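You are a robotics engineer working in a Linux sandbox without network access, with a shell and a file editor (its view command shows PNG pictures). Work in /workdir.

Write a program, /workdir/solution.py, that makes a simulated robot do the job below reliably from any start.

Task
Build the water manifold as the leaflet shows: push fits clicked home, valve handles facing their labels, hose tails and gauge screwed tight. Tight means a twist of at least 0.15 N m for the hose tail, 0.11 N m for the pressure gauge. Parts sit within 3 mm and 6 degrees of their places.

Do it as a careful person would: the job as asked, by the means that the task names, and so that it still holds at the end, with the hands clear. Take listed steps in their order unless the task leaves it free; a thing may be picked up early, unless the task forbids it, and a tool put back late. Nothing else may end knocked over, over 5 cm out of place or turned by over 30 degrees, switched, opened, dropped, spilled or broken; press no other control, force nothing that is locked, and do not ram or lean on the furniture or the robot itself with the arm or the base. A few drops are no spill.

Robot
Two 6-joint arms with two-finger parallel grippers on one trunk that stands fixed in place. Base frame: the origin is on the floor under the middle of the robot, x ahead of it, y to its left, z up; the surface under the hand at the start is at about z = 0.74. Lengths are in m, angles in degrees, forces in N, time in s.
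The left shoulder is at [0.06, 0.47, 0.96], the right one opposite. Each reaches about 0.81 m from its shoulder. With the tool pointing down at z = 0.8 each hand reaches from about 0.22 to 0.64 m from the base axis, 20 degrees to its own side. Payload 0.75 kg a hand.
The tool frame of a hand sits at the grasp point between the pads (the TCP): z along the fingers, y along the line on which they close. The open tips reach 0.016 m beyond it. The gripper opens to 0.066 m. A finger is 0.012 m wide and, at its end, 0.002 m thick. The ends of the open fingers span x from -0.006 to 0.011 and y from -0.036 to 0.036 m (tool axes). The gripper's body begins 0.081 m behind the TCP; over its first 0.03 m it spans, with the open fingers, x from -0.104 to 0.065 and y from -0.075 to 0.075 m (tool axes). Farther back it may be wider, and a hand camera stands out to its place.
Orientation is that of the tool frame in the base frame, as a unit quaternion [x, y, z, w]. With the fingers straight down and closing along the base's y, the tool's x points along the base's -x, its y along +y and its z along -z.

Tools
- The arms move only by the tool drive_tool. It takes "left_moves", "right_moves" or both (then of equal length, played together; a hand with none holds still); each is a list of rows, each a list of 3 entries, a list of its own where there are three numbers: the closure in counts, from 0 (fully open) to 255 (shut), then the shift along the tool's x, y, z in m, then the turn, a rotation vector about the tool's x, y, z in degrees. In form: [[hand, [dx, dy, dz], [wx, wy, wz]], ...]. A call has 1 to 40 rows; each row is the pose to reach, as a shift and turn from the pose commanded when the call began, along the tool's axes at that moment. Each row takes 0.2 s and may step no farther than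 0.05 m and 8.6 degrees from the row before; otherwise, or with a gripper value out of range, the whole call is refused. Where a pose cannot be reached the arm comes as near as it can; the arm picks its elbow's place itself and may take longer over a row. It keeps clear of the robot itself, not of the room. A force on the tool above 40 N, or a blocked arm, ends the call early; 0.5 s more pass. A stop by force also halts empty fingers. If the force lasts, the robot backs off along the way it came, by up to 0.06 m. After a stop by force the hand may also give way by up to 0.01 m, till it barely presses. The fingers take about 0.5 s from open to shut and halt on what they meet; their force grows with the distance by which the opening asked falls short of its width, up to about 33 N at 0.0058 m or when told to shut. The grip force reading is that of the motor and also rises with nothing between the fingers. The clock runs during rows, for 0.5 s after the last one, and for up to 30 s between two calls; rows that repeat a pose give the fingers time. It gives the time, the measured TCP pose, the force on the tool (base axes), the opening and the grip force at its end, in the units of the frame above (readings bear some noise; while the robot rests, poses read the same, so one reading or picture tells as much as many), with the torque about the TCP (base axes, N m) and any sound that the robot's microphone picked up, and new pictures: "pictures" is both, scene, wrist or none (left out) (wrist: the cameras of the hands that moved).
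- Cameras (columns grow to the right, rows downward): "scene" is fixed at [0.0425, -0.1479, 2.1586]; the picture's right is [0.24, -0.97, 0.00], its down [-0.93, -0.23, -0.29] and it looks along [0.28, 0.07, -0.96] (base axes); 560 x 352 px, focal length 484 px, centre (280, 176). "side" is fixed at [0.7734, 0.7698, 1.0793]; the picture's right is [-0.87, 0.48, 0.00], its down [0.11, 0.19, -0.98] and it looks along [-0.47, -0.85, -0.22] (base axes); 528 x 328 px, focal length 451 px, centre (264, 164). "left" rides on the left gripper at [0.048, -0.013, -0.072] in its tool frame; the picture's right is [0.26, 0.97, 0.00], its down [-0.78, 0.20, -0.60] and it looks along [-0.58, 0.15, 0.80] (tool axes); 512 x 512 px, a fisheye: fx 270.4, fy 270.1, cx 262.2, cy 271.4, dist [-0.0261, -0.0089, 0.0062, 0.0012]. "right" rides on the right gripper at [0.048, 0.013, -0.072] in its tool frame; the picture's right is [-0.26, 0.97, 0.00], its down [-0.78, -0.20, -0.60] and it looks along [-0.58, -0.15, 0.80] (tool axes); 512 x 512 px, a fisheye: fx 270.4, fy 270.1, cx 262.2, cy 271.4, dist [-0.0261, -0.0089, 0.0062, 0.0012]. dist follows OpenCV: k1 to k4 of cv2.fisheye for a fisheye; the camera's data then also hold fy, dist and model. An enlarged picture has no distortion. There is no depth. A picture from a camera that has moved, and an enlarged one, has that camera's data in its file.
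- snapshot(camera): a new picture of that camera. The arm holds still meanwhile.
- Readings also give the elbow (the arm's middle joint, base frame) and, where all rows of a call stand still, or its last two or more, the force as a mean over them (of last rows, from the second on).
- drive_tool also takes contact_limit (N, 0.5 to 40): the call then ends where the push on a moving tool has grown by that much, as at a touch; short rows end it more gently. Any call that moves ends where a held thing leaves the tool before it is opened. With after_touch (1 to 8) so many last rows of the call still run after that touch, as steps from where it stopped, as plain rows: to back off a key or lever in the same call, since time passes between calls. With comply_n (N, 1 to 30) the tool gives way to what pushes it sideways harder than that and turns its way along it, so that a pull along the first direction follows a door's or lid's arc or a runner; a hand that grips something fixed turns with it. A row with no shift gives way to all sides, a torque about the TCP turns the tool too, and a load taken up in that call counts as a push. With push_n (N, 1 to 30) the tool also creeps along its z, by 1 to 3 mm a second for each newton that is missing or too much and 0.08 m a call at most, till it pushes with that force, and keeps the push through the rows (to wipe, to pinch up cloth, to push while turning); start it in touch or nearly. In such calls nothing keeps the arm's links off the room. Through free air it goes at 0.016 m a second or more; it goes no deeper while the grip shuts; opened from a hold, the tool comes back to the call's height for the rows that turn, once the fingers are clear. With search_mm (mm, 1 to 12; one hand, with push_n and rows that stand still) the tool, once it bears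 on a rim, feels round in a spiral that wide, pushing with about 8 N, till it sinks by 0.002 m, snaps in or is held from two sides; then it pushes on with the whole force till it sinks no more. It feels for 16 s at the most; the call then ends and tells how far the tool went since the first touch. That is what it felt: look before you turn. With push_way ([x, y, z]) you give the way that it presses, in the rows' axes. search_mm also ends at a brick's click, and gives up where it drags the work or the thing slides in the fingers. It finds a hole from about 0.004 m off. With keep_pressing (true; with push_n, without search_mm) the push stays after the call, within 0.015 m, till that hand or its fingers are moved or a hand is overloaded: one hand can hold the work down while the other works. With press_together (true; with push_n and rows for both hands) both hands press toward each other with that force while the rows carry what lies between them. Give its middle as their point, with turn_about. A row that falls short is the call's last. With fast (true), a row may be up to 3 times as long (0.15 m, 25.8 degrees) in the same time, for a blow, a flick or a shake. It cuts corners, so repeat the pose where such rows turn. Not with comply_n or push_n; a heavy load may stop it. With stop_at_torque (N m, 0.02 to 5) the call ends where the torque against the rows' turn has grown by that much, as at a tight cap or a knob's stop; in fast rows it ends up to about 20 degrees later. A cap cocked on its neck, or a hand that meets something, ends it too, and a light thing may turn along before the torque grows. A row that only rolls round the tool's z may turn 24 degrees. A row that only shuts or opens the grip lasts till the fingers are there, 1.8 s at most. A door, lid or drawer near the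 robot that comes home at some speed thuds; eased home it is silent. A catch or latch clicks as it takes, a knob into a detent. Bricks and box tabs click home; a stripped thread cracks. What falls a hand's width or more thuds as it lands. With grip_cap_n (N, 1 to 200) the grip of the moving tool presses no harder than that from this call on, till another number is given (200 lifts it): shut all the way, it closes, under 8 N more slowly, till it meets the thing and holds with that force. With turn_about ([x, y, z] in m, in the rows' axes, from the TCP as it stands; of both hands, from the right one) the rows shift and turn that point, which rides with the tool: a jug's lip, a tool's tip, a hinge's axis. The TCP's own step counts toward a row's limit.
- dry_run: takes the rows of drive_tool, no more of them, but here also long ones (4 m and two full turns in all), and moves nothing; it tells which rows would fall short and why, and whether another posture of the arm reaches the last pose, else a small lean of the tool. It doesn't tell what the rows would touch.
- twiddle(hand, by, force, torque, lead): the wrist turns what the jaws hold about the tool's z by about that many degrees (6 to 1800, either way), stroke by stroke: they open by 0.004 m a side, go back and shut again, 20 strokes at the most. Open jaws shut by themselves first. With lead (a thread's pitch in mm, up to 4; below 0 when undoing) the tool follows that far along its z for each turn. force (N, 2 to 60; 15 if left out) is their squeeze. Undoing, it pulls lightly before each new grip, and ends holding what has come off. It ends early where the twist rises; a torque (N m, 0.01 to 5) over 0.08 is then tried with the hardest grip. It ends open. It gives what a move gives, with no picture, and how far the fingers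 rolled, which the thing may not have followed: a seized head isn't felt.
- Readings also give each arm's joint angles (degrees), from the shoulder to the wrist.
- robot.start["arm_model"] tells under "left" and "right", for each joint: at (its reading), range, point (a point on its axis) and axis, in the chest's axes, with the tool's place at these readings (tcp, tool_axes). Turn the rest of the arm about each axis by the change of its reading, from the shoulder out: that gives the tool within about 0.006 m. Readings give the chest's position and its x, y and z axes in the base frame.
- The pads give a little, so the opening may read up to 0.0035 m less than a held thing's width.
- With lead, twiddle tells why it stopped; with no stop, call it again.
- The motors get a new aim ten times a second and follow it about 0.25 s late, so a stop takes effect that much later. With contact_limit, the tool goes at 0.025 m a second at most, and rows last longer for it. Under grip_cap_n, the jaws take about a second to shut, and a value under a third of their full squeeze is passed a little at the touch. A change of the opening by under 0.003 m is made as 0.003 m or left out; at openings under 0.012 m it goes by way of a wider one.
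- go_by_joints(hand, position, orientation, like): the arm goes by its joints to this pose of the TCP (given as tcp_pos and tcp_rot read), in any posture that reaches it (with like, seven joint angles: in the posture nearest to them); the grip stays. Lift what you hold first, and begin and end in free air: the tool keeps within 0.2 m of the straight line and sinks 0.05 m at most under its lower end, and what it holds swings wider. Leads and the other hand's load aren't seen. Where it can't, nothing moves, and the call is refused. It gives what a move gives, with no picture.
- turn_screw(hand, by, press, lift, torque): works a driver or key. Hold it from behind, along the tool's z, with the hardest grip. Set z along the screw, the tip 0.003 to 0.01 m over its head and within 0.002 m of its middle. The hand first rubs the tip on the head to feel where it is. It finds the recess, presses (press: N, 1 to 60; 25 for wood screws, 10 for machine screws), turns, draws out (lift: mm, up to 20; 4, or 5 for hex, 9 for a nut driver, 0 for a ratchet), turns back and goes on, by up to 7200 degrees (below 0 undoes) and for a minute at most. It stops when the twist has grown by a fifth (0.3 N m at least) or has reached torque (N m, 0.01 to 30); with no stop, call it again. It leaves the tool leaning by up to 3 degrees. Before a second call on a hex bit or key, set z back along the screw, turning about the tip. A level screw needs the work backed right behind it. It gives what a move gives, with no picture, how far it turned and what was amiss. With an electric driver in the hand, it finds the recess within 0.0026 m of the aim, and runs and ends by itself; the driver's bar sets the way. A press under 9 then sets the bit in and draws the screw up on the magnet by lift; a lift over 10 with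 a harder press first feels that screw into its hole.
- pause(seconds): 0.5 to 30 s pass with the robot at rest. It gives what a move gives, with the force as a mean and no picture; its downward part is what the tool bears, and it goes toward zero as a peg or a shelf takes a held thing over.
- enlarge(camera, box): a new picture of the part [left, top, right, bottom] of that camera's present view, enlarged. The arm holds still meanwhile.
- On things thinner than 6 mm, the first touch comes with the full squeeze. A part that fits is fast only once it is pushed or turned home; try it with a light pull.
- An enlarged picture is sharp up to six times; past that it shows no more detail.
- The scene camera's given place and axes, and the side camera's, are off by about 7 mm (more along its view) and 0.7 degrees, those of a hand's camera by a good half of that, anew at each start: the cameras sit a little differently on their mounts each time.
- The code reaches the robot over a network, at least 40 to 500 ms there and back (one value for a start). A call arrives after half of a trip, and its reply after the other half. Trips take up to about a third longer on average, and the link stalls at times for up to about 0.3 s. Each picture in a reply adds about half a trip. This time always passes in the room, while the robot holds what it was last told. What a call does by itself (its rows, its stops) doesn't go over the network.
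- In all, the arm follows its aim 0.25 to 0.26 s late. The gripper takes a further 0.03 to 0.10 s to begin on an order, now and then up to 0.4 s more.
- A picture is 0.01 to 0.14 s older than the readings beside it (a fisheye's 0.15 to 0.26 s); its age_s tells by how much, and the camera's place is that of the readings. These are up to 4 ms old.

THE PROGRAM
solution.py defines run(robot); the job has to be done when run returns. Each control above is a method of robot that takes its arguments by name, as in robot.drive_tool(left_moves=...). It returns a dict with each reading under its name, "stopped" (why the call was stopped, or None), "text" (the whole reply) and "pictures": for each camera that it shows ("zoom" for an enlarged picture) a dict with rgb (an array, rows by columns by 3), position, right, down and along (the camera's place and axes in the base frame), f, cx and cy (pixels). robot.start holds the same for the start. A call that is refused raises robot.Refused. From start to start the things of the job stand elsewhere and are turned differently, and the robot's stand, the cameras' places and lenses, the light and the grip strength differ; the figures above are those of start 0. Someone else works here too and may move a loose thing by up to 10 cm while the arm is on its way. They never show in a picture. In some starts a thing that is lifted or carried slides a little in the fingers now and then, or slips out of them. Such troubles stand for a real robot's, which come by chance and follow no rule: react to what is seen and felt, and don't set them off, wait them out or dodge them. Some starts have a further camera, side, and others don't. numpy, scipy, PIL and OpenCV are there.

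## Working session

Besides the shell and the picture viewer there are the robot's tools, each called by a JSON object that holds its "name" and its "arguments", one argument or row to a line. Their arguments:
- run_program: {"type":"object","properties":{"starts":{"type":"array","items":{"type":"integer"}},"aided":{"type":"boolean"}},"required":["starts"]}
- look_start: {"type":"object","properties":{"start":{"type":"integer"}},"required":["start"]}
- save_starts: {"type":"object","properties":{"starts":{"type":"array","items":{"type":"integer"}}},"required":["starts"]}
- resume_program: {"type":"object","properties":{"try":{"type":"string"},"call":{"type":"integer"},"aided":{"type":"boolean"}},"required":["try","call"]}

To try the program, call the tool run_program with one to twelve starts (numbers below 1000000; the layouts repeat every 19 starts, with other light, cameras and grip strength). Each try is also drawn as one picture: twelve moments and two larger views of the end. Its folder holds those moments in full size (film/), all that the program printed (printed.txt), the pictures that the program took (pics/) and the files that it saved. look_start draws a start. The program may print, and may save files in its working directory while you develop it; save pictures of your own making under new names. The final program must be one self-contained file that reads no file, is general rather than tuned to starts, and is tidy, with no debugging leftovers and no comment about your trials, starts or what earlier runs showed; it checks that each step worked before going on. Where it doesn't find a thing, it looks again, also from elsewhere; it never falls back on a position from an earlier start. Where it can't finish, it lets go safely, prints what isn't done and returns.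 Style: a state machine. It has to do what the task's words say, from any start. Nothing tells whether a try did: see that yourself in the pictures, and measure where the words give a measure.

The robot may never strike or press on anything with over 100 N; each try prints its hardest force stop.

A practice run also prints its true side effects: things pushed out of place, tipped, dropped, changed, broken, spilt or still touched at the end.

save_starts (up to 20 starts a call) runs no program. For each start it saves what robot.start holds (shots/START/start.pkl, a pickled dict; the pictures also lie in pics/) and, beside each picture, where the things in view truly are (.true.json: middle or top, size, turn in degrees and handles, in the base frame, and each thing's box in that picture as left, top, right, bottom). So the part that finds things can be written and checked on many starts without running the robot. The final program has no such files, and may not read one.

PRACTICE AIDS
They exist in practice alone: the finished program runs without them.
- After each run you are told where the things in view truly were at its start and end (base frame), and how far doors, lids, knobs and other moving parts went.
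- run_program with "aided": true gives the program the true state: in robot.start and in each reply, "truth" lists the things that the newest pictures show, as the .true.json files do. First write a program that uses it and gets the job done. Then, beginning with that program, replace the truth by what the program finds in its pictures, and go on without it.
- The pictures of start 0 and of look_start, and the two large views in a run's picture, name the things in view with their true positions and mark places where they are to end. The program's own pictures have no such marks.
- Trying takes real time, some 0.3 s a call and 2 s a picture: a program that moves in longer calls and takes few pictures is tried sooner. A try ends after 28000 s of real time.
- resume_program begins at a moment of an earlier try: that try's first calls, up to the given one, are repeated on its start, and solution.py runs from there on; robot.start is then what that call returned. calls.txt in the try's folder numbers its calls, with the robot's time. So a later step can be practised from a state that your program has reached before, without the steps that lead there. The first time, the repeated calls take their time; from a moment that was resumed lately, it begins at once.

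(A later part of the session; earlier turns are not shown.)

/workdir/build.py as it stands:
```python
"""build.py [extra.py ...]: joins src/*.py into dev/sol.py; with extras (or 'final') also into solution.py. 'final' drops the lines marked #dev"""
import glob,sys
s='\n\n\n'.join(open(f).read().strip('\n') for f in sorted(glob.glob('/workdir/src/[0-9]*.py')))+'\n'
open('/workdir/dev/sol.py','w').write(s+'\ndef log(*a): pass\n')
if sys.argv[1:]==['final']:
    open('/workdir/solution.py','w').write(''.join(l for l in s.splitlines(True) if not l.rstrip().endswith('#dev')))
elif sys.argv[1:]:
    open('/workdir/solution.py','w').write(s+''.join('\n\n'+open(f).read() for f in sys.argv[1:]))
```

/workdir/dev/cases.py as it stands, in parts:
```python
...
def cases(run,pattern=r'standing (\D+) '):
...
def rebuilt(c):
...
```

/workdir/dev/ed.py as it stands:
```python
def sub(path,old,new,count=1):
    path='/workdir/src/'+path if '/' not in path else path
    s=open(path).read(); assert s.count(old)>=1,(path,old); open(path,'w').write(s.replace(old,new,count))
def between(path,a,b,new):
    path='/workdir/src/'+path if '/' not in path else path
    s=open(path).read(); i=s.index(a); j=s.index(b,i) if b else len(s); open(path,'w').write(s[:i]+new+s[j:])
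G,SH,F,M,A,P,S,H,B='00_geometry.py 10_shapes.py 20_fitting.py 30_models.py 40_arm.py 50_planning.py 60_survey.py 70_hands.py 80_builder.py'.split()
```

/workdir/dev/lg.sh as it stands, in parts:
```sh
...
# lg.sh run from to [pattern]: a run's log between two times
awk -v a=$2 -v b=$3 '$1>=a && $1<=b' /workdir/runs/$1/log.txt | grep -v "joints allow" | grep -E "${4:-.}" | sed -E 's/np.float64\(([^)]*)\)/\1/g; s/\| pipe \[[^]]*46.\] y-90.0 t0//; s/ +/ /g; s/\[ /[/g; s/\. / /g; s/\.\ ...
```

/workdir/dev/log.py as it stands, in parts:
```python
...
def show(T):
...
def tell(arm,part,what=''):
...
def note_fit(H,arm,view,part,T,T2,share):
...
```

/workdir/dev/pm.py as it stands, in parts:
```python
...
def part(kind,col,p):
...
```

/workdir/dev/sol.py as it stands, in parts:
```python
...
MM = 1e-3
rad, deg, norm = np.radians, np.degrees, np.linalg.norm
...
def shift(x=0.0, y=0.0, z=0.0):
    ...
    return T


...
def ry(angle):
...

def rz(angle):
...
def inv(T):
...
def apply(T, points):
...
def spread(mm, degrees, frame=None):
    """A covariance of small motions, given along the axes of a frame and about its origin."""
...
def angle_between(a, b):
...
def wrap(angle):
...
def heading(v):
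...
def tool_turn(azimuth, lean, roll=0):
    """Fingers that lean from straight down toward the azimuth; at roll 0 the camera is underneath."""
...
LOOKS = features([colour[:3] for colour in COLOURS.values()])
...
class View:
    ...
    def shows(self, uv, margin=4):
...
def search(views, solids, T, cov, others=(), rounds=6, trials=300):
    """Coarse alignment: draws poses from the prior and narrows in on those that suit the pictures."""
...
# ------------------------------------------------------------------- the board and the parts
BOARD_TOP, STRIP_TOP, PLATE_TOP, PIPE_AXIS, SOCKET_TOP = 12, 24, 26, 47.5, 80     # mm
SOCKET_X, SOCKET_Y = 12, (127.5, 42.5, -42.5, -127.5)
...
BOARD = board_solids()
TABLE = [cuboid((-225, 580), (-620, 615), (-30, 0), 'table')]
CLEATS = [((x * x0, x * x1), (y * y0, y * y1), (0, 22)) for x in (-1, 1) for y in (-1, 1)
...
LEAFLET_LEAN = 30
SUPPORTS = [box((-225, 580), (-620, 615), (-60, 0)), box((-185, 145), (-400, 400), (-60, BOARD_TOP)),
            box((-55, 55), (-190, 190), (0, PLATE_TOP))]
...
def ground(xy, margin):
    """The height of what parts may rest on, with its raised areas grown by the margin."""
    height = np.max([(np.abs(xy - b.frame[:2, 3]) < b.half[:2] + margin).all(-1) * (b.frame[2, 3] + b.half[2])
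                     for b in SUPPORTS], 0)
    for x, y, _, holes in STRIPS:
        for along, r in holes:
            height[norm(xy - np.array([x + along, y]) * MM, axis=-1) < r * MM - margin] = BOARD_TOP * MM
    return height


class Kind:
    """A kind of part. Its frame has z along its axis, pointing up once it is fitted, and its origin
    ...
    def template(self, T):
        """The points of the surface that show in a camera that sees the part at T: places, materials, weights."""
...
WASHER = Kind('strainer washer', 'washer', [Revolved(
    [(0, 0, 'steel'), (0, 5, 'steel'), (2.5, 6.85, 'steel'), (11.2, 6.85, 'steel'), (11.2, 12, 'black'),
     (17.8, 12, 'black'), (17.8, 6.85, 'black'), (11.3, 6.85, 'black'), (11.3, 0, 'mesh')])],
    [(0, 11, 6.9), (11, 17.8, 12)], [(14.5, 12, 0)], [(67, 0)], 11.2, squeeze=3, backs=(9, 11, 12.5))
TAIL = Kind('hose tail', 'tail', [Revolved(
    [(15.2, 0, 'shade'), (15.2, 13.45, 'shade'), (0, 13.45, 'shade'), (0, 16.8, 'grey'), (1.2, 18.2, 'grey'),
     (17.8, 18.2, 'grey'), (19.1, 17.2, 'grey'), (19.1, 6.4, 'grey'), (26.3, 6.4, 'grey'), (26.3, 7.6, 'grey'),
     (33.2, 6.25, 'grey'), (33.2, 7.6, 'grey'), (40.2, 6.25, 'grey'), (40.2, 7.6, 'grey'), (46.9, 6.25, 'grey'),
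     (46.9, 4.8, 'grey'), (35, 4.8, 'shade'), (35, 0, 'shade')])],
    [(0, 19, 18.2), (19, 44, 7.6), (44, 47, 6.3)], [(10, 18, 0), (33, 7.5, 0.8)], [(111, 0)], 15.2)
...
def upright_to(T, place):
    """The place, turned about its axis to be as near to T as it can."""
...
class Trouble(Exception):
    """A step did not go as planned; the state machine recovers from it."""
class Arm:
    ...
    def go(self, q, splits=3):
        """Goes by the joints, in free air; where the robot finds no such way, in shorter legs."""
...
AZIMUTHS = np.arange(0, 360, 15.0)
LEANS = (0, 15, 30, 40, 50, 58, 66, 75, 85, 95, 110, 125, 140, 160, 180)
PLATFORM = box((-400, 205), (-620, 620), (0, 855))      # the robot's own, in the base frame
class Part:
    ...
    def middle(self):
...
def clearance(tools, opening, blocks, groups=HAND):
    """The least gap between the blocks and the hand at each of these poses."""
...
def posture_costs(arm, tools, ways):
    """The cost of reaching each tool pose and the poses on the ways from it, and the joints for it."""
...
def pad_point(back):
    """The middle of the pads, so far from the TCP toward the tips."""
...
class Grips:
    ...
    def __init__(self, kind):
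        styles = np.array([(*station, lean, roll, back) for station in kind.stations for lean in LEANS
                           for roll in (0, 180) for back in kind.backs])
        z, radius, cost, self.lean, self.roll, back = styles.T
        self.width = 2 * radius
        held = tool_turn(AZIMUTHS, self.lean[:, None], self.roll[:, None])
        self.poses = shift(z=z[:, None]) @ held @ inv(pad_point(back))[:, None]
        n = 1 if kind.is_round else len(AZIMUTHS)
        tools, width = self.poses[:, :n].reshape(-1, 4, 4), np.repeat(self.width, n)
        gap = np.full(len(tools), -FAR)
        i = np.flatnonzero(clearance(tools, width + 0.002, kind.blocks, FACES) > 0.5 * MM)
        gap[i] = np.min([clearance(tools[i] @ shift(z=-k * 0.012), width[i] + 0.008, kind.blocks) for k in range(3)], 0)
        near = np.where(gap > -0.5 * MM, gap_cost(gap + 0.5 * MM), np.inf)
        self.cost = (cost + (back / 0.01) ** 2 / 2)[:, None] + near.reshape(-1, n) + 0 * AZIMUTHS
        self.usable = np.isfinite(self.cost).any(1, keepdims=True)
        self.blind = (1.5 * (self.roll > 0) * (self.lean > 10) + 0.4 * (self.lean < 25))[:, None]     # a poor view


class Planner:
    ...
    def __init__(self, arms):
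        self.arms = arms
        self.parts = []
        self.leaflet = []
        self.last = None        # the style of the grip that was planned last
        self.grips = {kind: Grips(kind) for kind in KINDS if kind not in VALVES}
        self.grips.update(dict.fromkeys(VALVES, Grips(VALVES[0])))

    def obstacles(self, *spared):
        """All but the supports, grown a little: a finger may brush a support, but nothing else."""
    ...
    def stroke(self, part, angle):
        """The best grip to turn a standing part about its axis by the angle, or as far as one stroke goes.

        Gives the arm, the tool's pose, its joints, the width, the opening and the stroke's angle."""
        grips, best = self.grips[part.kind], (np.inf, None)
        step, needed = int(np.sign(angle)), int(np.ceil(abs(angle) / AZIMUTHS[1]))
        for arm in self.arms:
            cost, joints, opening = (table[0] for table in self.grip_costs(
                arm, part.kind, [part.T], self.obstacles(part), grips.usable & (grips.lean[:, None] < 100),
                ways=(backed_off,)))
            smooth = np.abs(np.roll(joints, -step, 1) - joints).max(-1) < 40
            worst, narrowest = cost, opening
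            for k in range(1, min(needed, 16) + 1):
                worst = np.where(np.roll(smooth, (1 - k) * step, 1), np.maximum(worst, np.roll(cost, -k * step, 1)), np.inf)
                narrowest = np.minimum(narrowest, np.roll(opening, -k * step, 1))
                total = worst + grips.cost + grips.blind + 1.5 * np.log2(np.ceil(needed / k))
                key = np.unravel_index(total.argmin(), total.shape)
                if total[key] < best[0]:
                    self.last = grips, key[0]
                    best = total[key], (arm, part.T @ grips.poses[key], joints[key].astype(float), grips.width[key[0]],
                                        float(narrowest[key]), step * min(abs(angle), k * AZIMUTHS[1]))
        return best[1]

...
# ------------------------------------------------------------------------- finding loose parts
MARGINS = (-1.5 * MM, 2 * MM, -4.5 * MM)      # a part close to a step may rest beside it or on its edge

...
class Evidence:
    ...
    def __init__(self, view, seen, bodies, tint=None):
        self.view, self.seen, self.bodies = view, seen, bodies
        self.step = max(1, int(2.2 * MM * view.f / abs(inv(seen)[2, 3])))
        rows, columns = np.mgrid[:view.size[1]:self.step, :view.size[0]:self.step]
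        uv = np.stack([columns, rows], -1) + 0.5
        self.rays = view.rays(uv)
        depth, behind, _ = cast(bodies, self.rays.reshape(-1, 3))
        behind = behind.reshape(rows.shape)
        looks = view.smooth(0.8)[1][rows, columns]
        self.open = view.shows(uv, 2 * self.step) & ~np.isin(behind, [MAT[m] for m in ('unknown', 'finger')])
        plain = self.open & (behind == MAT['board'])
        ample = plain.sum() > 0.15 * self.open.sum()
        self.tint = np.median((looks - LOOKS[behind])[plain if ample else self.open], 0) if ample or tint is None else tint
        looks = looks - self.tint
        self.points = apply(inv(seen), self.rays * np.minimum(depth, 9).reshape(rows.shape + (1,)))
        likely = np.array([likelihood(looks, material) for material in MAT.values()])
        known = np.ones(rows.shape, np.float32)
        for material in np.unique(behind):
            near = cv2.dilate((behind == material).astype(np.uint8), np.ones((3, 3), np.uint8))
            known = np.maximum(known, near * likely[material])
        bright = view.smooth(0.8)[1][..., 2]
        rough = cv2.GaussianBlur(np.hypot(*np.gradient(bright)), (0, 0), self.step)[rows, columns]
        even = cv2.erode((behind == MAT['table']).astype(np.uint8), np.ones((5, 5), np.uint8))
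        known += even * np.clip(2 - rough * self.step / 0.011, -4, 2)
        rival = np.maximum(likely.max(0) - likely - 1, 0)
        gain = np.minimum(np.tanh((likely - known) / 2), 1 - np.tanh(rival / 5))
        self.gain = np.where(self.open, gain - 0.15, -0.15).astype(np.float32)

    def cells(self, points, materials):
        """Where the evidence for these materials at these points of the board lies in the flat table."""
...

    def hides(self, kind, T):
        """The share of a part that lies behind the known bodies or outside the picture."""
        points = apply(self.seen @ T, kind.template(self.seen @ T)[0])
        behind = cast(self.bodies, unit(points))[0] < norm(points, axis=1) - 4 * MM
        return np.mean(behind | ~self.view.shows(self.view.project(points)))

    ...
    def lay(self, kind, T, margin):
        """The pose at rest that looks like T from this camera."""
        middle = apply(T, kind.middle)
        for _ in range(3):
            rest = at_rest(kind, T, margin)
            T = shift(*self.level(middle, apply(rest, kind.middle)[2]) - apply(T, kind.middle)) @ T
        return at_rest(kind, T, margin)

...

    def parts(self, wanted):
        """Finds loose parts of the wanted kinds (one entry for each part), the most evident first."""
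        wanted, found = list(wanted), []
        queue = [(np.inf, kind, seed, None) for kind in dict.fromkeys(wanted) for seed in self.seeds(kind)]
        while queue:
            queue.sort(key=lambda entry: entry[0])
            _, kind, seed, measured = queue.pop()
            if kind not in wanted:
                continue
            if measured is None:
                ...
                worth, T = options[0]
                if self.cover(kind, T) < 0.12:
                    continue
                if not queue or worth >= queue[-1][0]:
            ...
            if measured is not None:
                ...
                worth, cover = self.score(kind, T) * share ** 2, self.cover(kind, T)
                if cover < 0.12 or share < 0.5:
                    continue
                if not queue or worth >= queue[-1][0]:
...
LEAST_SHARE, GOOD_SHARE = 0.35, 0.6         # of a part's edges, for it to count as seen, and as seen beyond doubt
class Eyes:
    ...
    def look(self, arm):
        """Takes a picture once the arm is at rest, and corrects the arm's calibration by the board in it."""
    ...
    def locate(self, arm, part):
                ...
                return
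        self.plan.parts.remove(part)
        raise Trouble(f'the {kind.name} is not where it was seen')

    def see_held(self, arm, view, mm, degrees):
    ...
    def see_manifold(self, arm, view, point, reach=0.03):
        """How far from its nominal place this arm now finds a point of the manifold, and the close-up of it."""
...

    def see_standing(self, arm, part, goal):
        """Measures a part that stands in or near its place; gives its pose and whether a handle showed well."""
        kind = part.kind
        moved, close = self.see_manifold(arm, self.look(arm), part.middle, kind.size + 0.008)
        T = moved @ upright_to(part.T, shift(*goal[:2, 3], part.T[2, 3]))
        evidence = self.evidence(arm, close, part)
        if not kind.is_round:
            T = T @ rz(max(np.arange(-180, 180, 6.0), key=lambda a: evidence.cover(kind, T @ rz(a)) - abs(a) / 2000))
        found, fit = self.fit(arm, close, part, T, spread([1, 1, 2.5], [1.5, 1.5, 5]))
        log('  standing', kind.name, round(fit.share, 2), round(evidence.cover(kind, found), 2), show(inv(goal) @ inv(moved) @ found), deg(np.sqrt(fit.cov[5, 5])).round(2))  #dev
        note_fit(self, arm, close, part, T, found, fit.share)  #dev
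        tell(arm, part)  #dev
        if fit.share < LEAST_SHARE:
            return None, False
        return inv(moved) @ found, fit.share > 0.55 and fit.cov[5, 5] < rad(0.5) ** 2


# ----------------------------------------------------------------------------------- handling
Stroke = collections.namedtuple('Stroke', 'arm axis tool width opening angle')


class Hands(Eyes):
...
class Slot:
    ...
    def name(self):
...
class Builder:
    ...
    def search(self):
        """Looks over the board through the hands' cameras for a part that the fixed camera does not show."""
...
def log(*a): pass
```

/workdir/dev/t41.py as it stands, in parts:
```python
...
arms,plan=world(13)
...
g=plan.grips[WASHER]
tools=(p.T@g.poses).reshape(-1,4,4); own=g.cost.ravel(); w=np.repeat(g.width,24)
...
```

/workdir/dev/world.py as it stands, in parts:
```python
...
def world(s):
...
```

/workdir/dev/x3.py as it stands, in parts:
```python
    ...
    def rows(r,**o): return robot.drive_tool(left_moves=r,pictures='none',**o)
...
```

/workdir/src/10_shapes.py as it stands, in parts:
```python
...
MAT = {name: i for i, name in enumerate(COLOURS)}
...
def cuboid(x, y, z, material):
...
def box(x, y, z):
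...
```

```bash
cd /workdir/dev && cat >> t41.py <<'EOF'
arm=arms[1]; c,j=posture_costs(arm,tools,(backed_off,lifted))
lean=np.repeat(g.lean,24); roll=np.repeat(g.roll,24)
gs=clearance(tools,w+0.008,SUPPORTS); go=clearance(tools,w+0.008,plan.obstacles(p))
for k in np.flatnonzero((np.abs(tools[:,2,1])<0.2)&(tools[:,2,2]<-0.2)):
    if k//24%3==1: print(lean[k],roll[k],tools[k,:3,2].round(2),tools[k,:3,1].round(2),'own',own[k].round(1),'post',c[k].round(1),'sup',(gs[k]*1000).round(1),'obs',(go[k]*1000).round(1))
print([(l,r,c.round(1)) for l,r,c in zip(g.lean,g.roll,g.cost[:,0])][1::3])
EOF
OMP_NUM_THREADS=1 timeout 100 python t41.py | tail -n +17 | sed 's/np.float64//g' | cut -c1-900
```

```text
0.0 0.0 [-0.98  0.   -0.22] [-0. -1.  0.] own 1.1 post inf sup -5.3 obs -30.7
0.0 180.0 [-0.98  0.   -0.22] [-0. -1. -0.] own 1.1 post inf sup -5.3 obs -30.7
0.0 180.0 [-0.98  0.   -0.22] [0. 1. 0.] own 1.1 post inf sup -7.5 obs -28.6
15.0 0.0 [-0.89  0.   -0.46] [0. 1. 0.] own 1.1 post inf sup -43.7 obs -24.4
15.0 180.0 [-0.89  0.   -0.46] [-0. -1. -0.] own 1.1 post inf sup -6.9 obs -29.3
30.0 0.0 [-0.74  0.   -0.68] [0. 1. 0.] own 1.1 post inf sup -2.1 obs -28.0
30.0 180.0 [-0.74  0.   -0.68] [-0. -1. -0.] own 1.1 post inf sup 4.0 obs -19.5
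40.0 0.0 [-0.61  0.   -0.8 ] [0. 1. 0.] own 1.1 post inf sup 3.0 obs -15.5
40.0 180.0 [-0.61  0.   -0.8 ] [-0. -1. -0.] own 1.1 post inf sup 4.3 obs -9.1
50.0 0.0 [-0.46  0.   -0.89] [0. 1. 0.] own 1.1 post inf sup 3.9 obs -5.1
50.0 180.0 [-0.46  0.   -0.89] [-0. -1. -0.] own 1.1 post inf sup 3.9 obs -29.0
58.0 0.0 [-0.33  0.   -0.94] [0. 1. 0.] own 1.1 post inf sup 4.8 obs -28.7
58.0 180.0 [-0.33  0.   -0.94] [-0. -1. -0.] own 1.1 post inf sup 3.9 obs -22.5
66.0 0.0 [-0.2   0.   -0.98] [0. 1. 0.] own 1.1 post inf sup 5.8 obs -26.8
66.0 180.0 [-0.2   0.   -0.98] [-0. -1. -0.] own 1.1 post inf sup 4.1 obs -9.0
75.0 0.0 [-0.04  0.   -1.  ] [0. 1. 0.] own 1.1 post inf sup 5.9 obs -30.0
75.0 180.0 [-0.04  0.   -1.  ] [-0. -1. -0.] own 1.1 post inf sup 4.0 obs 6.7
85.0 0.0 [ 0.13 -0.   -0.99] [0. 1. 0.] own 1.1 post inf sup 5.6 obs -2.4
85.0 180.0 [ 0.13 -0.   -0.99] [-0. -1.  0.] own 1.1 post inf sup 3.8 obs 17.1
95.0 0.0 [ 0.3  -0.   -0.95] [0. 1. 0.] own 1.1 post inf sup 4.3 obs 13.2
95.0 180.0 [ 0.3  -0.   -0.95] [-0. -1.  0.] own 1.1 post inf sup 2.6 obs -1.6
110.0 0.0 [ 0.54 -0.   -0.84] [0. 1. 0.] own 1.1 post inf sup 2.2 obs -2.4
110.0 180.0 [ 0.54 -0.   -0.84] [-0. -1.  0.] own 1.1 post inf sup 1.0 obs -27.5
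125.0 0.0 [ 0.74 -0.   -0.67] [0. 1. 0.] own 1.1 post 0.0 sup -5.2 obs -7.6
125.0 180.0 [ 0.74 -0.   -0.67] [-0. -1.  0.] own 1.1 post 0.0 sup -15.1 obs -11.7
140.0 0.0 [ 0.89 -0.   -0.46] [0. 1. 0.] own 1.1 post 0.0 sup -7.5 obs -24.6
140.0 180.0 [ 0.89 -0.   -0.46] [-0. -1.  0.] own 1.1 post 0.0 sup -4.9 obs -22.7
[((0.0), (0.0), (1.1)), ((0.0), (180.0), (1.1)), ((15.0), (0.0), (1.1)), ((15.0), (180.0), (1.1)), ((30.0), (0.0), (1.1)), ((30.0), (180.0), (1.1)), ((40.0), (0.0), (1.1)), ((40.0), (180.0), (1.1)), ((50.0), (0.0), (1.1)), ((50.0), (180.0), (1.1)), ((58.0), (0.0), (1.1)), ((58.0), (180.0), (1.1)), ((66.0), (0.0), (1.1)), ((66.0), (180.0), (1.1)), ((75.0), (0.0), (1.1)), ((75.0), (180.0), (1.1)), ((85.0), (0.0), (1.1)), ((85.0), (180.0), (1.1)), ((95.0), (0.0), (1.1)), ((95.0), (180.0), (1.1)), ((110.0), (0.0), (1.1)), ((110.0), (180.0), (1.1)), ((125.0), (0.0), (1.1)), ((125.0), (180.0), (1.1)), ((140.0), (0.0), (1.1)), ((140.0), (180.0), (1.1)), ((160.0), (0.0), (1.1)), ((160.0), (180.0), (1.1)), ((180.0), (0.0), (1.1)), ((180.0), (180.0), (1.1))]
```

```bash
cd /workdir/dev && cat > t42.py <<'EOF'
from world import *
arms,plan=world(13); arm=arms[1]
p=[p for p in plan.parts if p.kind is WASHER and p.middle[0]>0.14][0]
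tail=[o for o in plan.parts if o.kind is TAIL and norm(o.middle-p.middle)<0.1][0]
print(p.T.round(3))
for lean in (110,114,118,121,125):
  for back,dx in ((0.011,0),(0.0125,0),(0.0125,0.002),(0.0125,-0.002)):
    tools=p.T@shift(z=0.0145)@tool_turn(AZIMUTHS,lean,0)@inv(pad_point(back))@shift(x=dx)
    k=(np.abs(tools[:,2,1])<0.3)&(tools[:,2,2]<-0.2); tools=tools[k]
    c,j=posture_costs(arm,tools,(backed_off,lifted))
    print(lean,back,dx,'post',c.round(1),'sup',(clearance(tools,0.032,SUPPORTS)*1000).round(1),'obs',(clearance(tools,0.032,plan.obstacles(p))*1000).round(1),(clearance(tools,0.032,plan.obstacles(p,tail))*1000).round(1))
EOF
OMP_NUM_THREADS=1 timeout 100 python t42.py; ls ../shots | tr '\n' ' '
```

```text
[[ 0.22  0.    0.98  0.14]
 [-0.    1.   -0.   -0.17]
 [-0.98  0.    0.22  0.01]
 [ 0.    0.    0.    1.  ]]
110 0.011 0 post [inf  0. inf] sup [ 2.2 -1.  -0.9] obs [ -2.4 -12.3   4.7] [17.1 14.2 15.9]
110 0.0125 0 post [inf  0. inf] sup [ 2.8 -0.2 -0.1] obs [ -1.6 -10.8   5.1] [18.4 15.4 17.2]
110 0.0125 0.002 post [inf  0. inf] sup [ 0.8 -2.1 -2. ] obs [ -2.  -10.8   3.1] [19.3 16.4 18.1]
110 0.0125 -0.002 post [inf  0. inf] sup [4.7 1.6 1.7] obs [ -1.1 -10.6   7. ] [17.5 14.5 16.2]
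114 0.011 0 post [0.2 0.  inf] sup [ 1.3 -2.1 -2. ] obs [ -5.4 -15.3   0.7] [17.6 14.6 16.3]
114 0.0125 0 post [0.2 0.  inf] sup [ 2.2 -0.9 -0.9] obs [ -4.7 -13.9   1. ] [18.9 15.9 17.6]
114 0.0125 0.002 post [0.1 0.1 inf] sup [ 0.4 -2.4 -2.3] obs [ -5.1 -13.4  -1. ] [18.3 16.7 18.1]
114 0.0125 -0.002 post [0.2 0.  inf] sup [3.9 0.5 0.5] obs [ -4.3 -14.1   3. ] [18.1 15.1 16.8]
118 0.011 0 post [0.  0.3 inf] sup [ 0.5 -3.2 -3.2] obs [ -8.1 -16.6  -3.1] [17.9 15.  15.8]
118 0.0125 0 post [0.  0.3 inf] sup [ 1.3 -2.  -2. ] obs [ -7.5 -15.4  -3.1] [17.  16.4 16.6]
118 0.0125 0.002 post [0.  0.4 inf] sup [-0.2 -3.3 -3.3] obs [ -4.8 -14.4  -5. ] [15.5 15.2 14.9]
118 0.0125 -0.002 post [0.  0.3 inf] sup [ 3.  -0.6 -0.6] obs [ -7.1 -16.1  -1.1] [18.5 15.7 17.5]
121 0.011 0 post [0.  0.6 inf] sup [-0.1 -4.  -4. ] obs [ -4.9 -16.3  -5.9] [16.8 15.4  8.2]
121 0.0125 0 post [0.  0.6 inf] sup [ 0.6 -2.8 -2.8] obs [-5.4 -4.1 -6. ] [15.7 15.2  9.1]
121 0.0125 0.002 post [0.  0.7 inf] sup [-1.  -4.2 -4.2] obs [-7.2 -5.8 -8. ] [14.4 13.9  7.4]
121 0.0125 -0.002 post [0.  0.6 inf] sup [ 2.4 -1.5 -1.5] obs [ -9.1 -16.3  -4. ] [17.  16.1 10.8]
125 0.011 0 post [0.  0.8 inf] sup [-5.2 -5.  -4.9] obs [-7.6 -8.7 -9.1] [ 9.5 15.6 -1.6]
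125 0.0125 0 post [0.  0.8 inf] sup [-4.8 -7.7 -7.6] obs [-8.3 -8.5 -9.6] [10.2 14.4 -0.6]
125 0.0125 0.002 post [0.  0.8 inf] sup [-6.8 -5.4 -5.4] obs [-10.  -10.4 -11.4] [ 8.6 13.4 -2.2]
125 0.0125 -0.002 post [0.  0.8 inf] sup [-2.9 -5.7 -5.6] obs [-6.7 -6.5 -7.7] [11.9 15.4  1. ]
0 1 10 11 12 13 14 15 16 17 18 2 3 4 5 6 7 8 9 
```

```bash
cd /workdir && cat dev/cases.py dev/t38.py; for s in 0 2 4 5 6 8; do grep -A2 -B8 "standing strainer" runs/024_start$s/log.txt | grep -E "offered|lowered|standing|truth" | sed -E 's/\| (pipe|valve)[^|]*//g; s/ +/ /g' | cut -c1-130 | sed "s/^/$s /"; done | head -70
```

```text
"""the close-ups of standing parts in runs, rebuilt offline"""
from world import *
import re,os
from PIL import Image
def picture(f):
    d=json.load(open(f[:-4]+'.json')); d['rgb']=np.array(Image.open(f).convert('RGB')); return d
class Fake:
    def __init__(s,zoom): s.zoom=zoom
    def enlarge(s,**k): return dict(pictures=dict(zoom=s.zoom))
def cases(run,pattern=r'standing (\D+) '):
    d=f'/workdir/runs/{run}/'; L=open(d+'log.txt').read().splitlines(); calls=pickle.load(open(d+'calls.pkl','rb'))
    en=[float(l.split()[1]) for l in open(d+'calls.txt') if 'enlarge' in l]
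    pics=sorted(glob.glob(d+'pics/*.png'),key=lambda f:int(os.path.basename(f).split('_')[0])); zooms=[i for i,f in enumerate(pics) if 'zoom' in f]
    ck=None; slot=None
    for n,l in enumerate(L):
        if 'CHECKPOINT' in l: ck=l.split()[2]
        if '##' in l: slot=l.split(None,3)[3].strip()
        m=re.search(pattern,l)
        if not m: continue
        t=float(l.split()[0]); k=next(i for i,x in enumerate(en) if x>=t); z=zooms[k]; w=next(f for f in pics[z::-1] if 'zoom' not in f)
        side='left' if 'left' in os.path.basename(w) else 'right'
        c=[c for c in calls if c[1]==side and c[0]<=t+0.06][-1]
        yield dict(run=run,t=t,kind=m[1].strip(),slot=slot,wide=w,zoom=pics[z],side=side,q=c[3],opening=c[6],ck=d+f'ck{ck}.pkl',line=l,truth=L[n+1])
def rebuilt(c):
    st=pickle.load(open(c['ck'],'rb')); arms,plan=world(0)
    for a,v in zip(arms,st['arms']): vars(a).update(v)
    plan.parts=[]
    for n,T,state,_ in st['parts']: p=Part(OWN[n],T); p.state=state; plan.parts.append(p)
    arm=arms[c['side']=='right']; arm.q,arm.opening=c['q'],c['opening']; arm.reply=dict(pictures={arm.side:picture(c['wide'])})
    arm.cov=arm.cov*2
    H=Hands(Fake(picture(c['zoom'])),plan); slot=next(s for s in SLOTS if s.name==c['slot'])
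    if slot.kind.name!=c['kind']: slot=slot.valve
    here=[p for p in plan.parts if p.kind is slot.kind and p.state!='loose' and norm(p.T[:2,3]-slot.goal[:2,3])<0.01]
    part=here[0] if here else next(p for p in plan.parts if p.kind is slot.kind and p.state=='loose')
    if not here: part.T,part.state=slot.goal,'laid'
    if slot.kind in VALVES and 'tail' in c['slot']:
        s=next(s for s in SLOTS if s.name==c['slot']); p=next(p for p in plan.parts if p.kind is TAIL and p.state=='loose'); p.T,p.state=s.goal,'fast'
    return H,arm,part,slot
from cases import *
sol.note_fit=sol.tell=lambda *a:None; sol.show=lambda T:''
ims=[]
for c in cases('024_start2'):
    if 'valve' in c['kind'] and c['t']<420 or 540<c['t']<600:
        H,arm,part,slot=rebuilt(c); view=H.look(arm); moved,close=H.see_manifold(arm,view,part.middle)
        y=re.search(r'valve \[[^\]]*\] y(-?\d+)',c['truth']); T=moved@slot.goal@rz(float(y[1]))
        ev=H.evidence(arm,close,part); seen=inv(arm.camera())
        print(c['t'],c['kind'],y[1],ev.tint,[round(ev.cover(part.kind,moved@slot.goal@rz(float(y[1])+a)),2) for a in range(0,360,30)])
        im=draw(close,[(part.solids,seen@T,(0,255,0))],H.around(arm,part),gamma=0.6); ims.append(label(im,f"{c['t']}"))
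        col=MAT[part.kind.name.split()[0]] if 'valve' in c['kind'] else MAT['grey']
        g=np.dstack([ev.gain[col],ev.gain[MAT['pvc']],0*ev.gain[0]]); ims.append(cv2.resize(((g+1.15)/2*255).clip(0,255).astype(np.uint8),(512,512),interpolation=cv2.INTER_NEAREST))
sheet(ims[-12:],4,scale=0.55)
0  417.4 offered [-0. 0.2 4.7] [-0.2 0.1 -0.2] F [ 4.7 6.3 -1.3] T [0.04 0.02 0. ]
0  418.4 lowered [0.1 0. 2. ] [-0.1 -0. -0.2] F [5.8 8.8 0.7] T [-0.12 0.03 0.01]
0  421.4 standing strainer washer 0.77 0.3 [-0.8 -1.2 1.2] [-0.7 -0.4 0.1] 2.22
0  421.4 truth | washer [ 12. 128. 161.] y212 t0 
0  446.2 offered [-0.4 -0.1 4.7] [ 0.1 -0. 0.2] F [-4.8 -6.6 -0.7] T [ 0.05 -0.09 0.03]
0  447.2 lowered [ 0. 0.1 -0.9] [0.3 0. 0.2] F [0. 0.6 2. ] T [-0.08 0.1 -0.03]
0  450.2 standing strainer washer 0.73 0.36 [-0. -0.3 1.4] [ 0.1 -0. 1.2] 3.12
0  450.2 truth | washer [ 13. 43. 178.] y182 t0 
0  474.1 offered [0.3 0.3 7.3] [0.2 0.1 0.2] F [6.9 6.8 0.5] T [-0.06 0.04 -0.01]
0  475.4 lowered [1.3 0.1 1.8] [ 0.1 -0.4 0.2] F [-1.5 -1.3 1.1] T [ 0.08 -0.03 -0.02]
0  478.4 standing strainer washer 0.76 0.6 [ 0.6 -0.3 0.7] [-0.3 0.1 0. ] 5.0
0  478.4 truth | washer [ 13. -42. 196.] y160 t0 
2  462.6 offered [-2.7 -1.9 5.5] [-0.5 -0.1 0.2] F [ 5.2 7.2 -1.3] T [-0.09 0.08 -0.02]
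2  463.9 lowered [-2.4 1.6 3.2] [0.5 0.2 0.2] F [-5.6 -6.6 1.2] T [-0.13 0.04 0.01]
2  467.8 standing strainer washer 0.72 0.33 [-0.4 -0.3 0.9] [ 0.8 -0.8 2.5] 2.8
2  467.8 truth | washer [ 11. 127. 161.] y145 t0 
2  491.0 offered [0.6 0.3 4. ] [-0.1 0.2 0.1] F [ 6.9 7.2 -0.5] T [-0.05 -0.01 -0.01]
2  492.1 lowered [ 0.4 -0.6 2.2] [ 0.1 -0. 0.1] F [5.3 6. 1.2] T [-0.04 0.1 -0.01]
2  495.6 standing strainer washer 0.86 0.35 [ 0.1 -0.5 0.4] [ 0.4 -0.5 -0.1] 4.99
2  495.6 truth | washer [ 11. 42. 178.] y201 t1 
2  522.7 offered [-0.2 -0.2 7.6] [-0.1 0.2 0.2] F [-4.4 -4.7 -2. ] T [ 0.07 -0.08 0.01]
2  523.9 lowered [ 0.5 0.2 -0.6] [ 0.1 0.1 -0.4] F [6.7 5.1 1.3] T [-0.09 0.14 -0.02]
2  527.0 standing strainer washer 0.77 0.29 [0.7 0.2 1.3] [-0.4 -1.4 -0. ] 5.0
2  527.0 truth | washer [ 11. -42. 196.] y161 t1 
5  535.8 offered [0.4 0.1 7.8] [-0. -0.1 0.3] F [0.8 0.4 2.1] T [ 0. 0.12 -0. ]
5  537.3 lowered [ 1.7 -0.3 0.7] [ 0. -0.3 -0.1] F [ 0.3 -0.9 2.4] T [0.02 0.11 0.02]
5  540.7 standing strainer washer 0.89 0.43 [ 1.1 -0.2 1.5] [-0.9 0.3 0. ] 5.0
5  540.7 truth | washer [ 13. 128. 161.] y33 t0 
5  571.7 offered [-1.4 0.3 7.9] [ 0. 0.5 -0.2] F [-0. -0.3 -2.2] T [-0.07 -0.07 0.05]
5  573.2 lowered [1.9 0.9 2.6] [ 0.1 -0.4 -0.2] F [ 1.3 -0.2 1. ] T [ 0.02 0.1 -0.01]
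5  576.8 standing strainer washer 0.83 0.57 [1.1 0.4 1.2] [ 1.1 0.3 -0.1] 4.99
5  576.8 truth | washer [ 13. 43. 178.] y-28 t0 
5  612.3 offered [0. 0.7 8.5] [ 0.1 -0.1 0.1] F [6.6 7.5 0.2] T [-0.06 0.09 0. ]
5  613.8 lowered [1.2 1.8 5.7] [ 0.6 -0.4 -0.1] F [1.2 2.2 4.6] T [0.01 0.14 0. ]
5  617.7 standing strainer washer 0.27 0.41 [ 0.1 -1. 4.1] [ 0.6 -0.1 -0.1] 5.0
5  617.7 truth | washer [ 12. -43. 201.] y32 t27 
5  625.5 standing strainer washer 0.28 0.32 [ 0.7 -1.7 3.3] [ 1.4 -0.4 0. ] 5.0
5  625.5 truth | washer [ 12. -43. 201.] y32 t27 
6  541.0 offered [-0.7 0.3 8.8] [ 0.1 -0.1 0.2] F [-5.6 2.2 -0.5] T [-0.05 -0.07 0.04]
6  542.4 lowered [-0.4 -1.6 1.1] [-0. 0. -0.3] F [ 1.1 -0.2 2.1] T [ 0.1 0.06 -0.04]
6  545.9 standing strainer washer 0.63 0.32 [-0.7 -0.7 0.8] [ 0.9 0.4 -0. ] 5.0
6  545.9 truth | washer [ 11. 126. 161.] y203 t1 
6  572.5 offered [-0.3 -0.2 7.1] [ 0.3 -0.2 -0.4] F [ 6.4 -4.5 -0.1] T [-0.01 -0.09 0.02]
6  573.9 lowered [-0.5 -1.3 0.1] [-0.2 0. 0.2] F [ 1. -0.1 1.4] T [ 0.09 0.05 -0. ]
6  577.4 standing strainer washer 0.68 0.32 [-0.8 -0.4 1. ] [ 0.6 0.4 -0.1] 4.98
6  577.4 truth | washer [ 11. 42. 178.] y83 t0 
6  634.2 offered [0.1 0.1 5.6] [ 0.1 -0.1 0. ] F [-2.4 -3.5 -0.4] T [ 0.04 -0.08 0.01]
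6  635.4 lowered [ 1.9 -0. 4.3] [ 0.4 -0.2 0. ] F [-0.8 1.6 2.3] T [-0.13 0.05 -0.04]
6  638.8 standing strainer washer 0.43 0.23 [-0.9 -1.1 1.4] [ 1. -1.2 0.2] 5.0
6  638.8 truth | washer [ 12. -43. 202.] y66 t36 
8  530.1 offered [1.3 2. 3.6] [-0.3 0.3 -0. ] F [-4.3 2. -1. ] T [-0.05 -0.08 0.08]
8  531.1 lowered [2.8 1.9 1.9] [-0.1 -0.2 0.1] F [1.1 0.6 2.7] T [-0.07 0.07 -0.06]
8  534.1 standing strainer washer 0.7 0.49 [-0.1 1.6 1.7] [-0.5 -0.4 -0.1] 5.0
8  534.1 truth | washer [ 12. 127. 161.] y232 t1 
8  560.3 offered [-1.5 1. 4.3] [-0.1 0.2 0.2] F [ 1.5 4.6 -1.1] T [ 0.05 -0.1 0.02]
8  561.3 lowered [0.3 0.7 2.7] [ 0.1 -0.3 0. ] F [-0.2 -1.4 0.5] T [-0.05 0.09 -0.02]
8  564.3 standing strainer washer 0.72 0.42 [-0.9 -0.3 1.9] [-0. 0.2 -1.2] 2.19
8  564.3 truth | washer [ 12. 43. 178.] y-31 t0 
8  592.2 offered [-0.5 0.3 8.5] [ 0.4 0.1 -0.1] F [5.2 8.3 0.4] T [-0.11 0.03 -0.06]
8  593.5 lowered [0.9 0.1 1.1] [ 0.1 -0. -0.3] F [-0.4 -0.9 0.4] T [ 0.01 0.02 -0.01]
8  596.5 standing strainer washer 0.57 0.3 [ 0.1 -0.1 1.3] [-0.1 -0.1 1.7] 3.67
8  596.5 truth | washer [ 13. -43. 196.] y132 t0 
```

```bash
cd /workdir && cp -r src /tmp/src_024 && PYTHONPATH=dev python - <<'EOF'
from ed import *
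# ---- evidence in front of unknown ground
sub(S,"""        self.open = view.shows(uv, 2 * self.step) & ~np.isin(behind, [MAT[m] for m in ('unknown', 'finger')])
        plain = self.open & (behind == MAT['board'])
        ample = plain.sum() > 0.15 * self.open.sum()
        self.tint = np.median((looks - LOOKS[behind])[plain if ample else self.open], 0) if ample or tint is None else tint
""","""        self.open = view.shows(uv, 2 * self.step) & (behind != MAT['finger'])
        mapped, plain = self.open & (behind != MAT['unknown']), self.open & (behind == MAT['board'])
        ample = plain.sum() > 0.15 * mapped.sum()
        self.tint = np.median((looks - LOOKS[behind])[plain if ample else mapped], 0) if ample or tint is None else tint
""")
sub(S,"""        known = np.ones(rows.shape, np.float32)
        for material""","""        known = np.where(behind == MAT['unknown'], likely[DRAB].max(0), 1)
        for material""")
sub(S,"""MARGINS = (-1.5""","""DRAB = [MAT[m] for m in ('table', 'board', 'wood', 'white', 'grey', 'shade', 'black', 'steel', 'paper', 'mesh')]
MARGINS = (-1.5""")
sub(S,"""    def hides(self, kind, T):""","""    def handle(self, kind, T):
        \"\"\"How well a valve's handle shows at that pose (-1 to 1); one behind the body counts neither way.\"\"\"
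        points, materials, weights = kind.template(self.seen @ T)
        i = materials == kind.solids[1].mat[0]
        return self.gain.flat[self.cells(apply(T, points[i]), materials[i])] @ weights[i] / 900

    def hides(self, kind, T):""")
sub(S,"""    def parts(self, wanted):
        \"\"\"Finds loose parts of the wanted kinds (one entry for each part), the most evident first.\"\"\"""",
"""    def parts(self, wanted, mirages=()):
        \"\"\"Finds loose parts of the wanted kinds (one entry for each part), the most evident first.

        Mirages are parts that a close look has not borne out; what was one twice is passed over.\"\"\"""")
sub(S,"""                if cover < 0.12 or share < 0.5:
                    continue""","""                middle = apply(T, kind.middle)
                refuted = sum(part.kind is kind and norm(part.middle - middle) < 0.015 for part in mirages)
                if cover < 0.12 or share < 0.5 or refuted > 1 or ground(middle[None, :2], 0)[0] < 0:
                    continue""")
sub(M,"""    height = np.max([(np.abs(xy - b.frame[:2, 3]) < b.half[:2] + margin).all(-1) * (b.frame[2, 3] + b.half[2])
                     for b in SUPPORTS], 0)""","""    height = np.max([(np.abs(xy - b.frame[:2, 3]) < b.half[:2] + margin).all(-1) * (b.frame[2, 3] + b.half[2])
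                     for b in SUPPORTS], 0)""")
sub(S,"or ground(middle[None, :2], 0)[0] < 0:","or middle[0] < TABLE_EDGE * MM:")
sub(M,"BOARD_TOP, STRIP_TOP,","TABLE_EDGE = -225\nBOARD_TOP, STRIP_TOP,")
sub(M,"TABLE_EDGE = -225\nBOARD_TOP, STRIP_TOP, PLATE_TOP, PIPE_AXIS, SOCKET_TOP = 12, 24, 26, 47.5, 80     # mm","TABLE_EDGE, BOARD_TOP, STRIP_TOP, PLATE_TOP, PIPE_AXIS, SOCKET_TOP = -225, 12, 24, 26, 47.5, 80     # mm")
sub(M,"cuboid((-225, 580)","cuboid((TABLE_EDGE, 580)")
sub(M,"box((-225, 580)","box((TABLE_EDGE, 580)")
sub(P,"95, 110, 125, 140","95, 108, 117, 127, 140")
sub(P,"""        self.leaflet = []
""","""        self.leaflet = []
        self.mirages = []       # parts that were not where they had been seen
""")
sub(P,"total = worst + grips.cost + grips.blind + 1.5 * np.log2(np.ceil(needed / k))","total = worst + grips.cost + grips.blind + grips.feeble + 1.5 * np.log2(np.ceil(needed / k))")
sub(P,"""     # a poor view
""","""     # a poor view
        self.feeble = 6 * (self.width < 0.02)[:, None]      # too narrow to twist with
""")
sub(H,"""        self.plan.parts.remove(part)
        raise Trouble(f'the {kind.name} is not where it was seen')""","""        self.plan.parts.remove(part)
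        self.plan.mirages.append(part)
        raise Trouble(f'the {kind.name} is not where it was seen')""")
between(H,"    def see_standing(","\n\n# ----------------------------------------------------------------------------------- handling",'''    def see_standing(self, arm, part, goal):
        """Measures a part that stands in or near its place; gives its pose and whether it showed beyond doubt."""
        kind = part.kind
        moved, close = self.see_manifold(arm, self.look(arm), part.middle, kind.size + 0.008)
        T = moved @ upright_to(part.T, shift(*goal[:2, 3], part.T[2, 3]))
        if not kind.is_round:
            evidence = self.evidence(arm, close, part)
            T = T @ rz(max(np.arange(-180, 180, 6.0), key=lambda a: evidence.handle(kind, T @ rz(a)) - abs(a) / 400))
        options = [self.fit(arm, close, part, T, spread([1, 1, 2.5], [1.5, 1.5, 5]))]
        if kind is WASHER and options[0][1].share < GOOD_SHARE:
            options += [self.fit(arm, close, part, T @ rz(a) @ WEDGED, spread(1.5, 8, shift(*kind.middle)))
                        for a in AZIMUTHS[::3]]
        found, fit = max(options, key=lambda option: option[1].share + 0.1 * (option is options[0]))
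        sure = fit.share > 0.55
        if not kind.is_round:
            sure = sure and fit.cov[5, 5] < rad(0.5) ** 2 and evidence.handle(kind, found) > 0.1
        log('  standing', kind.name, [round(o[1].share, 2) for o in options], sure, 0 if kind.is_round else round(evidence.handle(kind, found), 2), show(inv(goal) @ inv(moved) @ found), deg(np.sqrt(fit.cov[5, 5])).round(2))  #dev
        note_fit(self, arm, close, part, T, found, fit.share)  #dev
        tell(arm, part)  #dev
        return (inv(moved) @ found, sure) if fit.share > LEAST_SHARE else (None, False)
''')
sub(M,"TAIL = Kind('hose tail'","WEDGED = shift(z=14.5 * MM) @ ry(30) @ shift(*-WASHER.middle)      # a washer caught askew over its seat\nTAIL = Kind('hose tail'")
EOF
grep -n "class Convex" -A12 src/10_shapes.py; python build.py; cat > dev/t43.py <<'EOF'
from cases import *
import sys
sol.note_fit=sol.tell=lambda *a:None; sol.show=lambda T:''
for run in sys.argv[2:]:
  for c in cases(run):
    if sys.argv[1] not in c['kind']: continue
    try: H,arm,part,slot=rebuilt(c)
    except StopIteration: continue
    y=re.search(slot.kind.name.split()[-1]+r' \[[^\]]*\] y(-?\d+) t(\d+)',c['truth'])
    if not y: continue
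    out=[]
    for off in ((3,-40,150) if 'valve' in c['kind'] else (0,)):
        part.T=slot.goal@rz(float(y[1])+off)
        try: T,sure=H.see_standing(arm,part,slot.goal)
        except Trouble as e: out.append('trouble'); continue
        out.append('None' if T is None else f"{wrap(heading(T[:3,0])-float(y[1])):.1f}{'!' if sure else '?'}" if 'valve' in c['kind'] else f"tilt {angle_between(T[:3,2],[0,0,1]):.0f} dz {(apply(T,slot.kind.middle)-apply(slot.goal,slot.kind.middle))[2]*1000:.1f} {sure}")
    print(run[4:],c['t'],c['kind'],'true',wrap(int(y[1])),'t',y[2],'|',*out,flush=True)
EOF
cd dev; export OMP_NUM_THREADS=1; (timeout 500 python t43.py valve 024_start0 024_start2 024_start4 > /tmp/a0 2>&1 & timeout 500 python t43.py valve 024_start5 024_start6 024_start8 > /tmp/a1 2>&1; wait); cat /tmp/a0 /tmp/a1 | cut -c1-120 | head -90
```

```text
71:class Convex:
72-    """The convex hull of some corners (in mm)."""
73-
74-    def __init__(self, corners, material):
75-        self.corners = np.array(corners, float) * MM
76-        self.mat = MAT[material]
77-        self.centre = (self.corners.min(0) + self.corners.max(0)) / 2
78-        self.size = norm(self.corners - self.centre, axis=1).max()
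79-        hull = ConvexHull(self.corners)
80-        self.planes = np.unique(hull.equations.round(7), axis=0)
81-        self.edges = [np.intersect1d(hull.simplices[i], hull.simplices[j])
82-                      for i, near in enumerate(hull.neighbors) for j in near
83-                      if i < j and hull.equations[i, :3] @ hull.equations[j, :3] < 0.999]
Traceback (most recent call last):
  File "/workdir/dev/t43.py", line 14, in <module>
    try: T,sure=H.see_standing(arm,part,slot.goal)
                ~~~~~~~~~~~~~~^^^^^^^^^^^^^^^^^^^^
  File "/workdir/dev/sol.py", line 1785, in see_standing
    T = T @ rz(max(np.arange(-180, 180, 6.0), key=lambda a: evidence.handle(kind, T @ rz(a)) - abs(a) / 400))
               ~~~^^^^^^^^^^^^^^^^^^^^^^^^^^^^^^^^^^^^^^^^^^^^^^^^^^^^^^^^^^^^^^^^^^^^^^^^^^^^^^^^^^^^^^^^^^
  File "/workdir/dev/sol.py", line 1785, in <lambda>
    T = T @ rz(max(np.arange(-180, 180, 6.0), key=lambda a: evidence.handle(kind, T @ rz(a)) - abs(a) / 400))
                                                            ~~~~~~~~~~~~~~~^^^^^^^^^^^^^^^^^
  File "/workdir/dev/sol.py", line 1559, in handle
    i = materials == kind.solids[1].mat[0]
                     ~~~~~~~~~~~~~~~~~~^^^
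TypeError: 'int' object is not subscriptable
Traceback (most recent call last):
  File "/workdir/dev/t43.py", line 14, in <module>
    try: T,sure=H.see_standing(arm,part,slot.goal)
                ~~~~~~~~~~~~~~^^^^^^^^^^^^^^^^^^^^
  File "/workdir/dev/sol.py", line 1785, in see_standing
    T = T @ rz(max(np.arange(-180, 180, 6.0), key=lambda a: evidence.handle(kind, T @ rz(a)) - abs(a) / 400))
               ~~~^^^^^^^^^^^^^^^^^^^^^^^^^^^^^^^^^^^^^^^^^^^^^^^^^^^^^^^^^^^^^^^^^^^^^^^^^^^^^^^^^^^^^^^^^^
  File "/workdir/dev/sol.py", line 1785, in <lambda>
    T = T @ rz(max(np.arange(-180, 180, 6.0), key=lambda a: evidence.handle(kind, T @ rz(a)) - abs(a) / 400))
                                                            ~~~~~~~~~~~~~~~^^^^^^^^^^^^^^^^^
  File "/workdir/dev/sol.py", line 1559, in handle
    i = materials == kind.solids[1].mat[0]
                     ~~~~~~~~~~~~~~~~~~^^^
TypeError: 'int' object is not subscriptable
```

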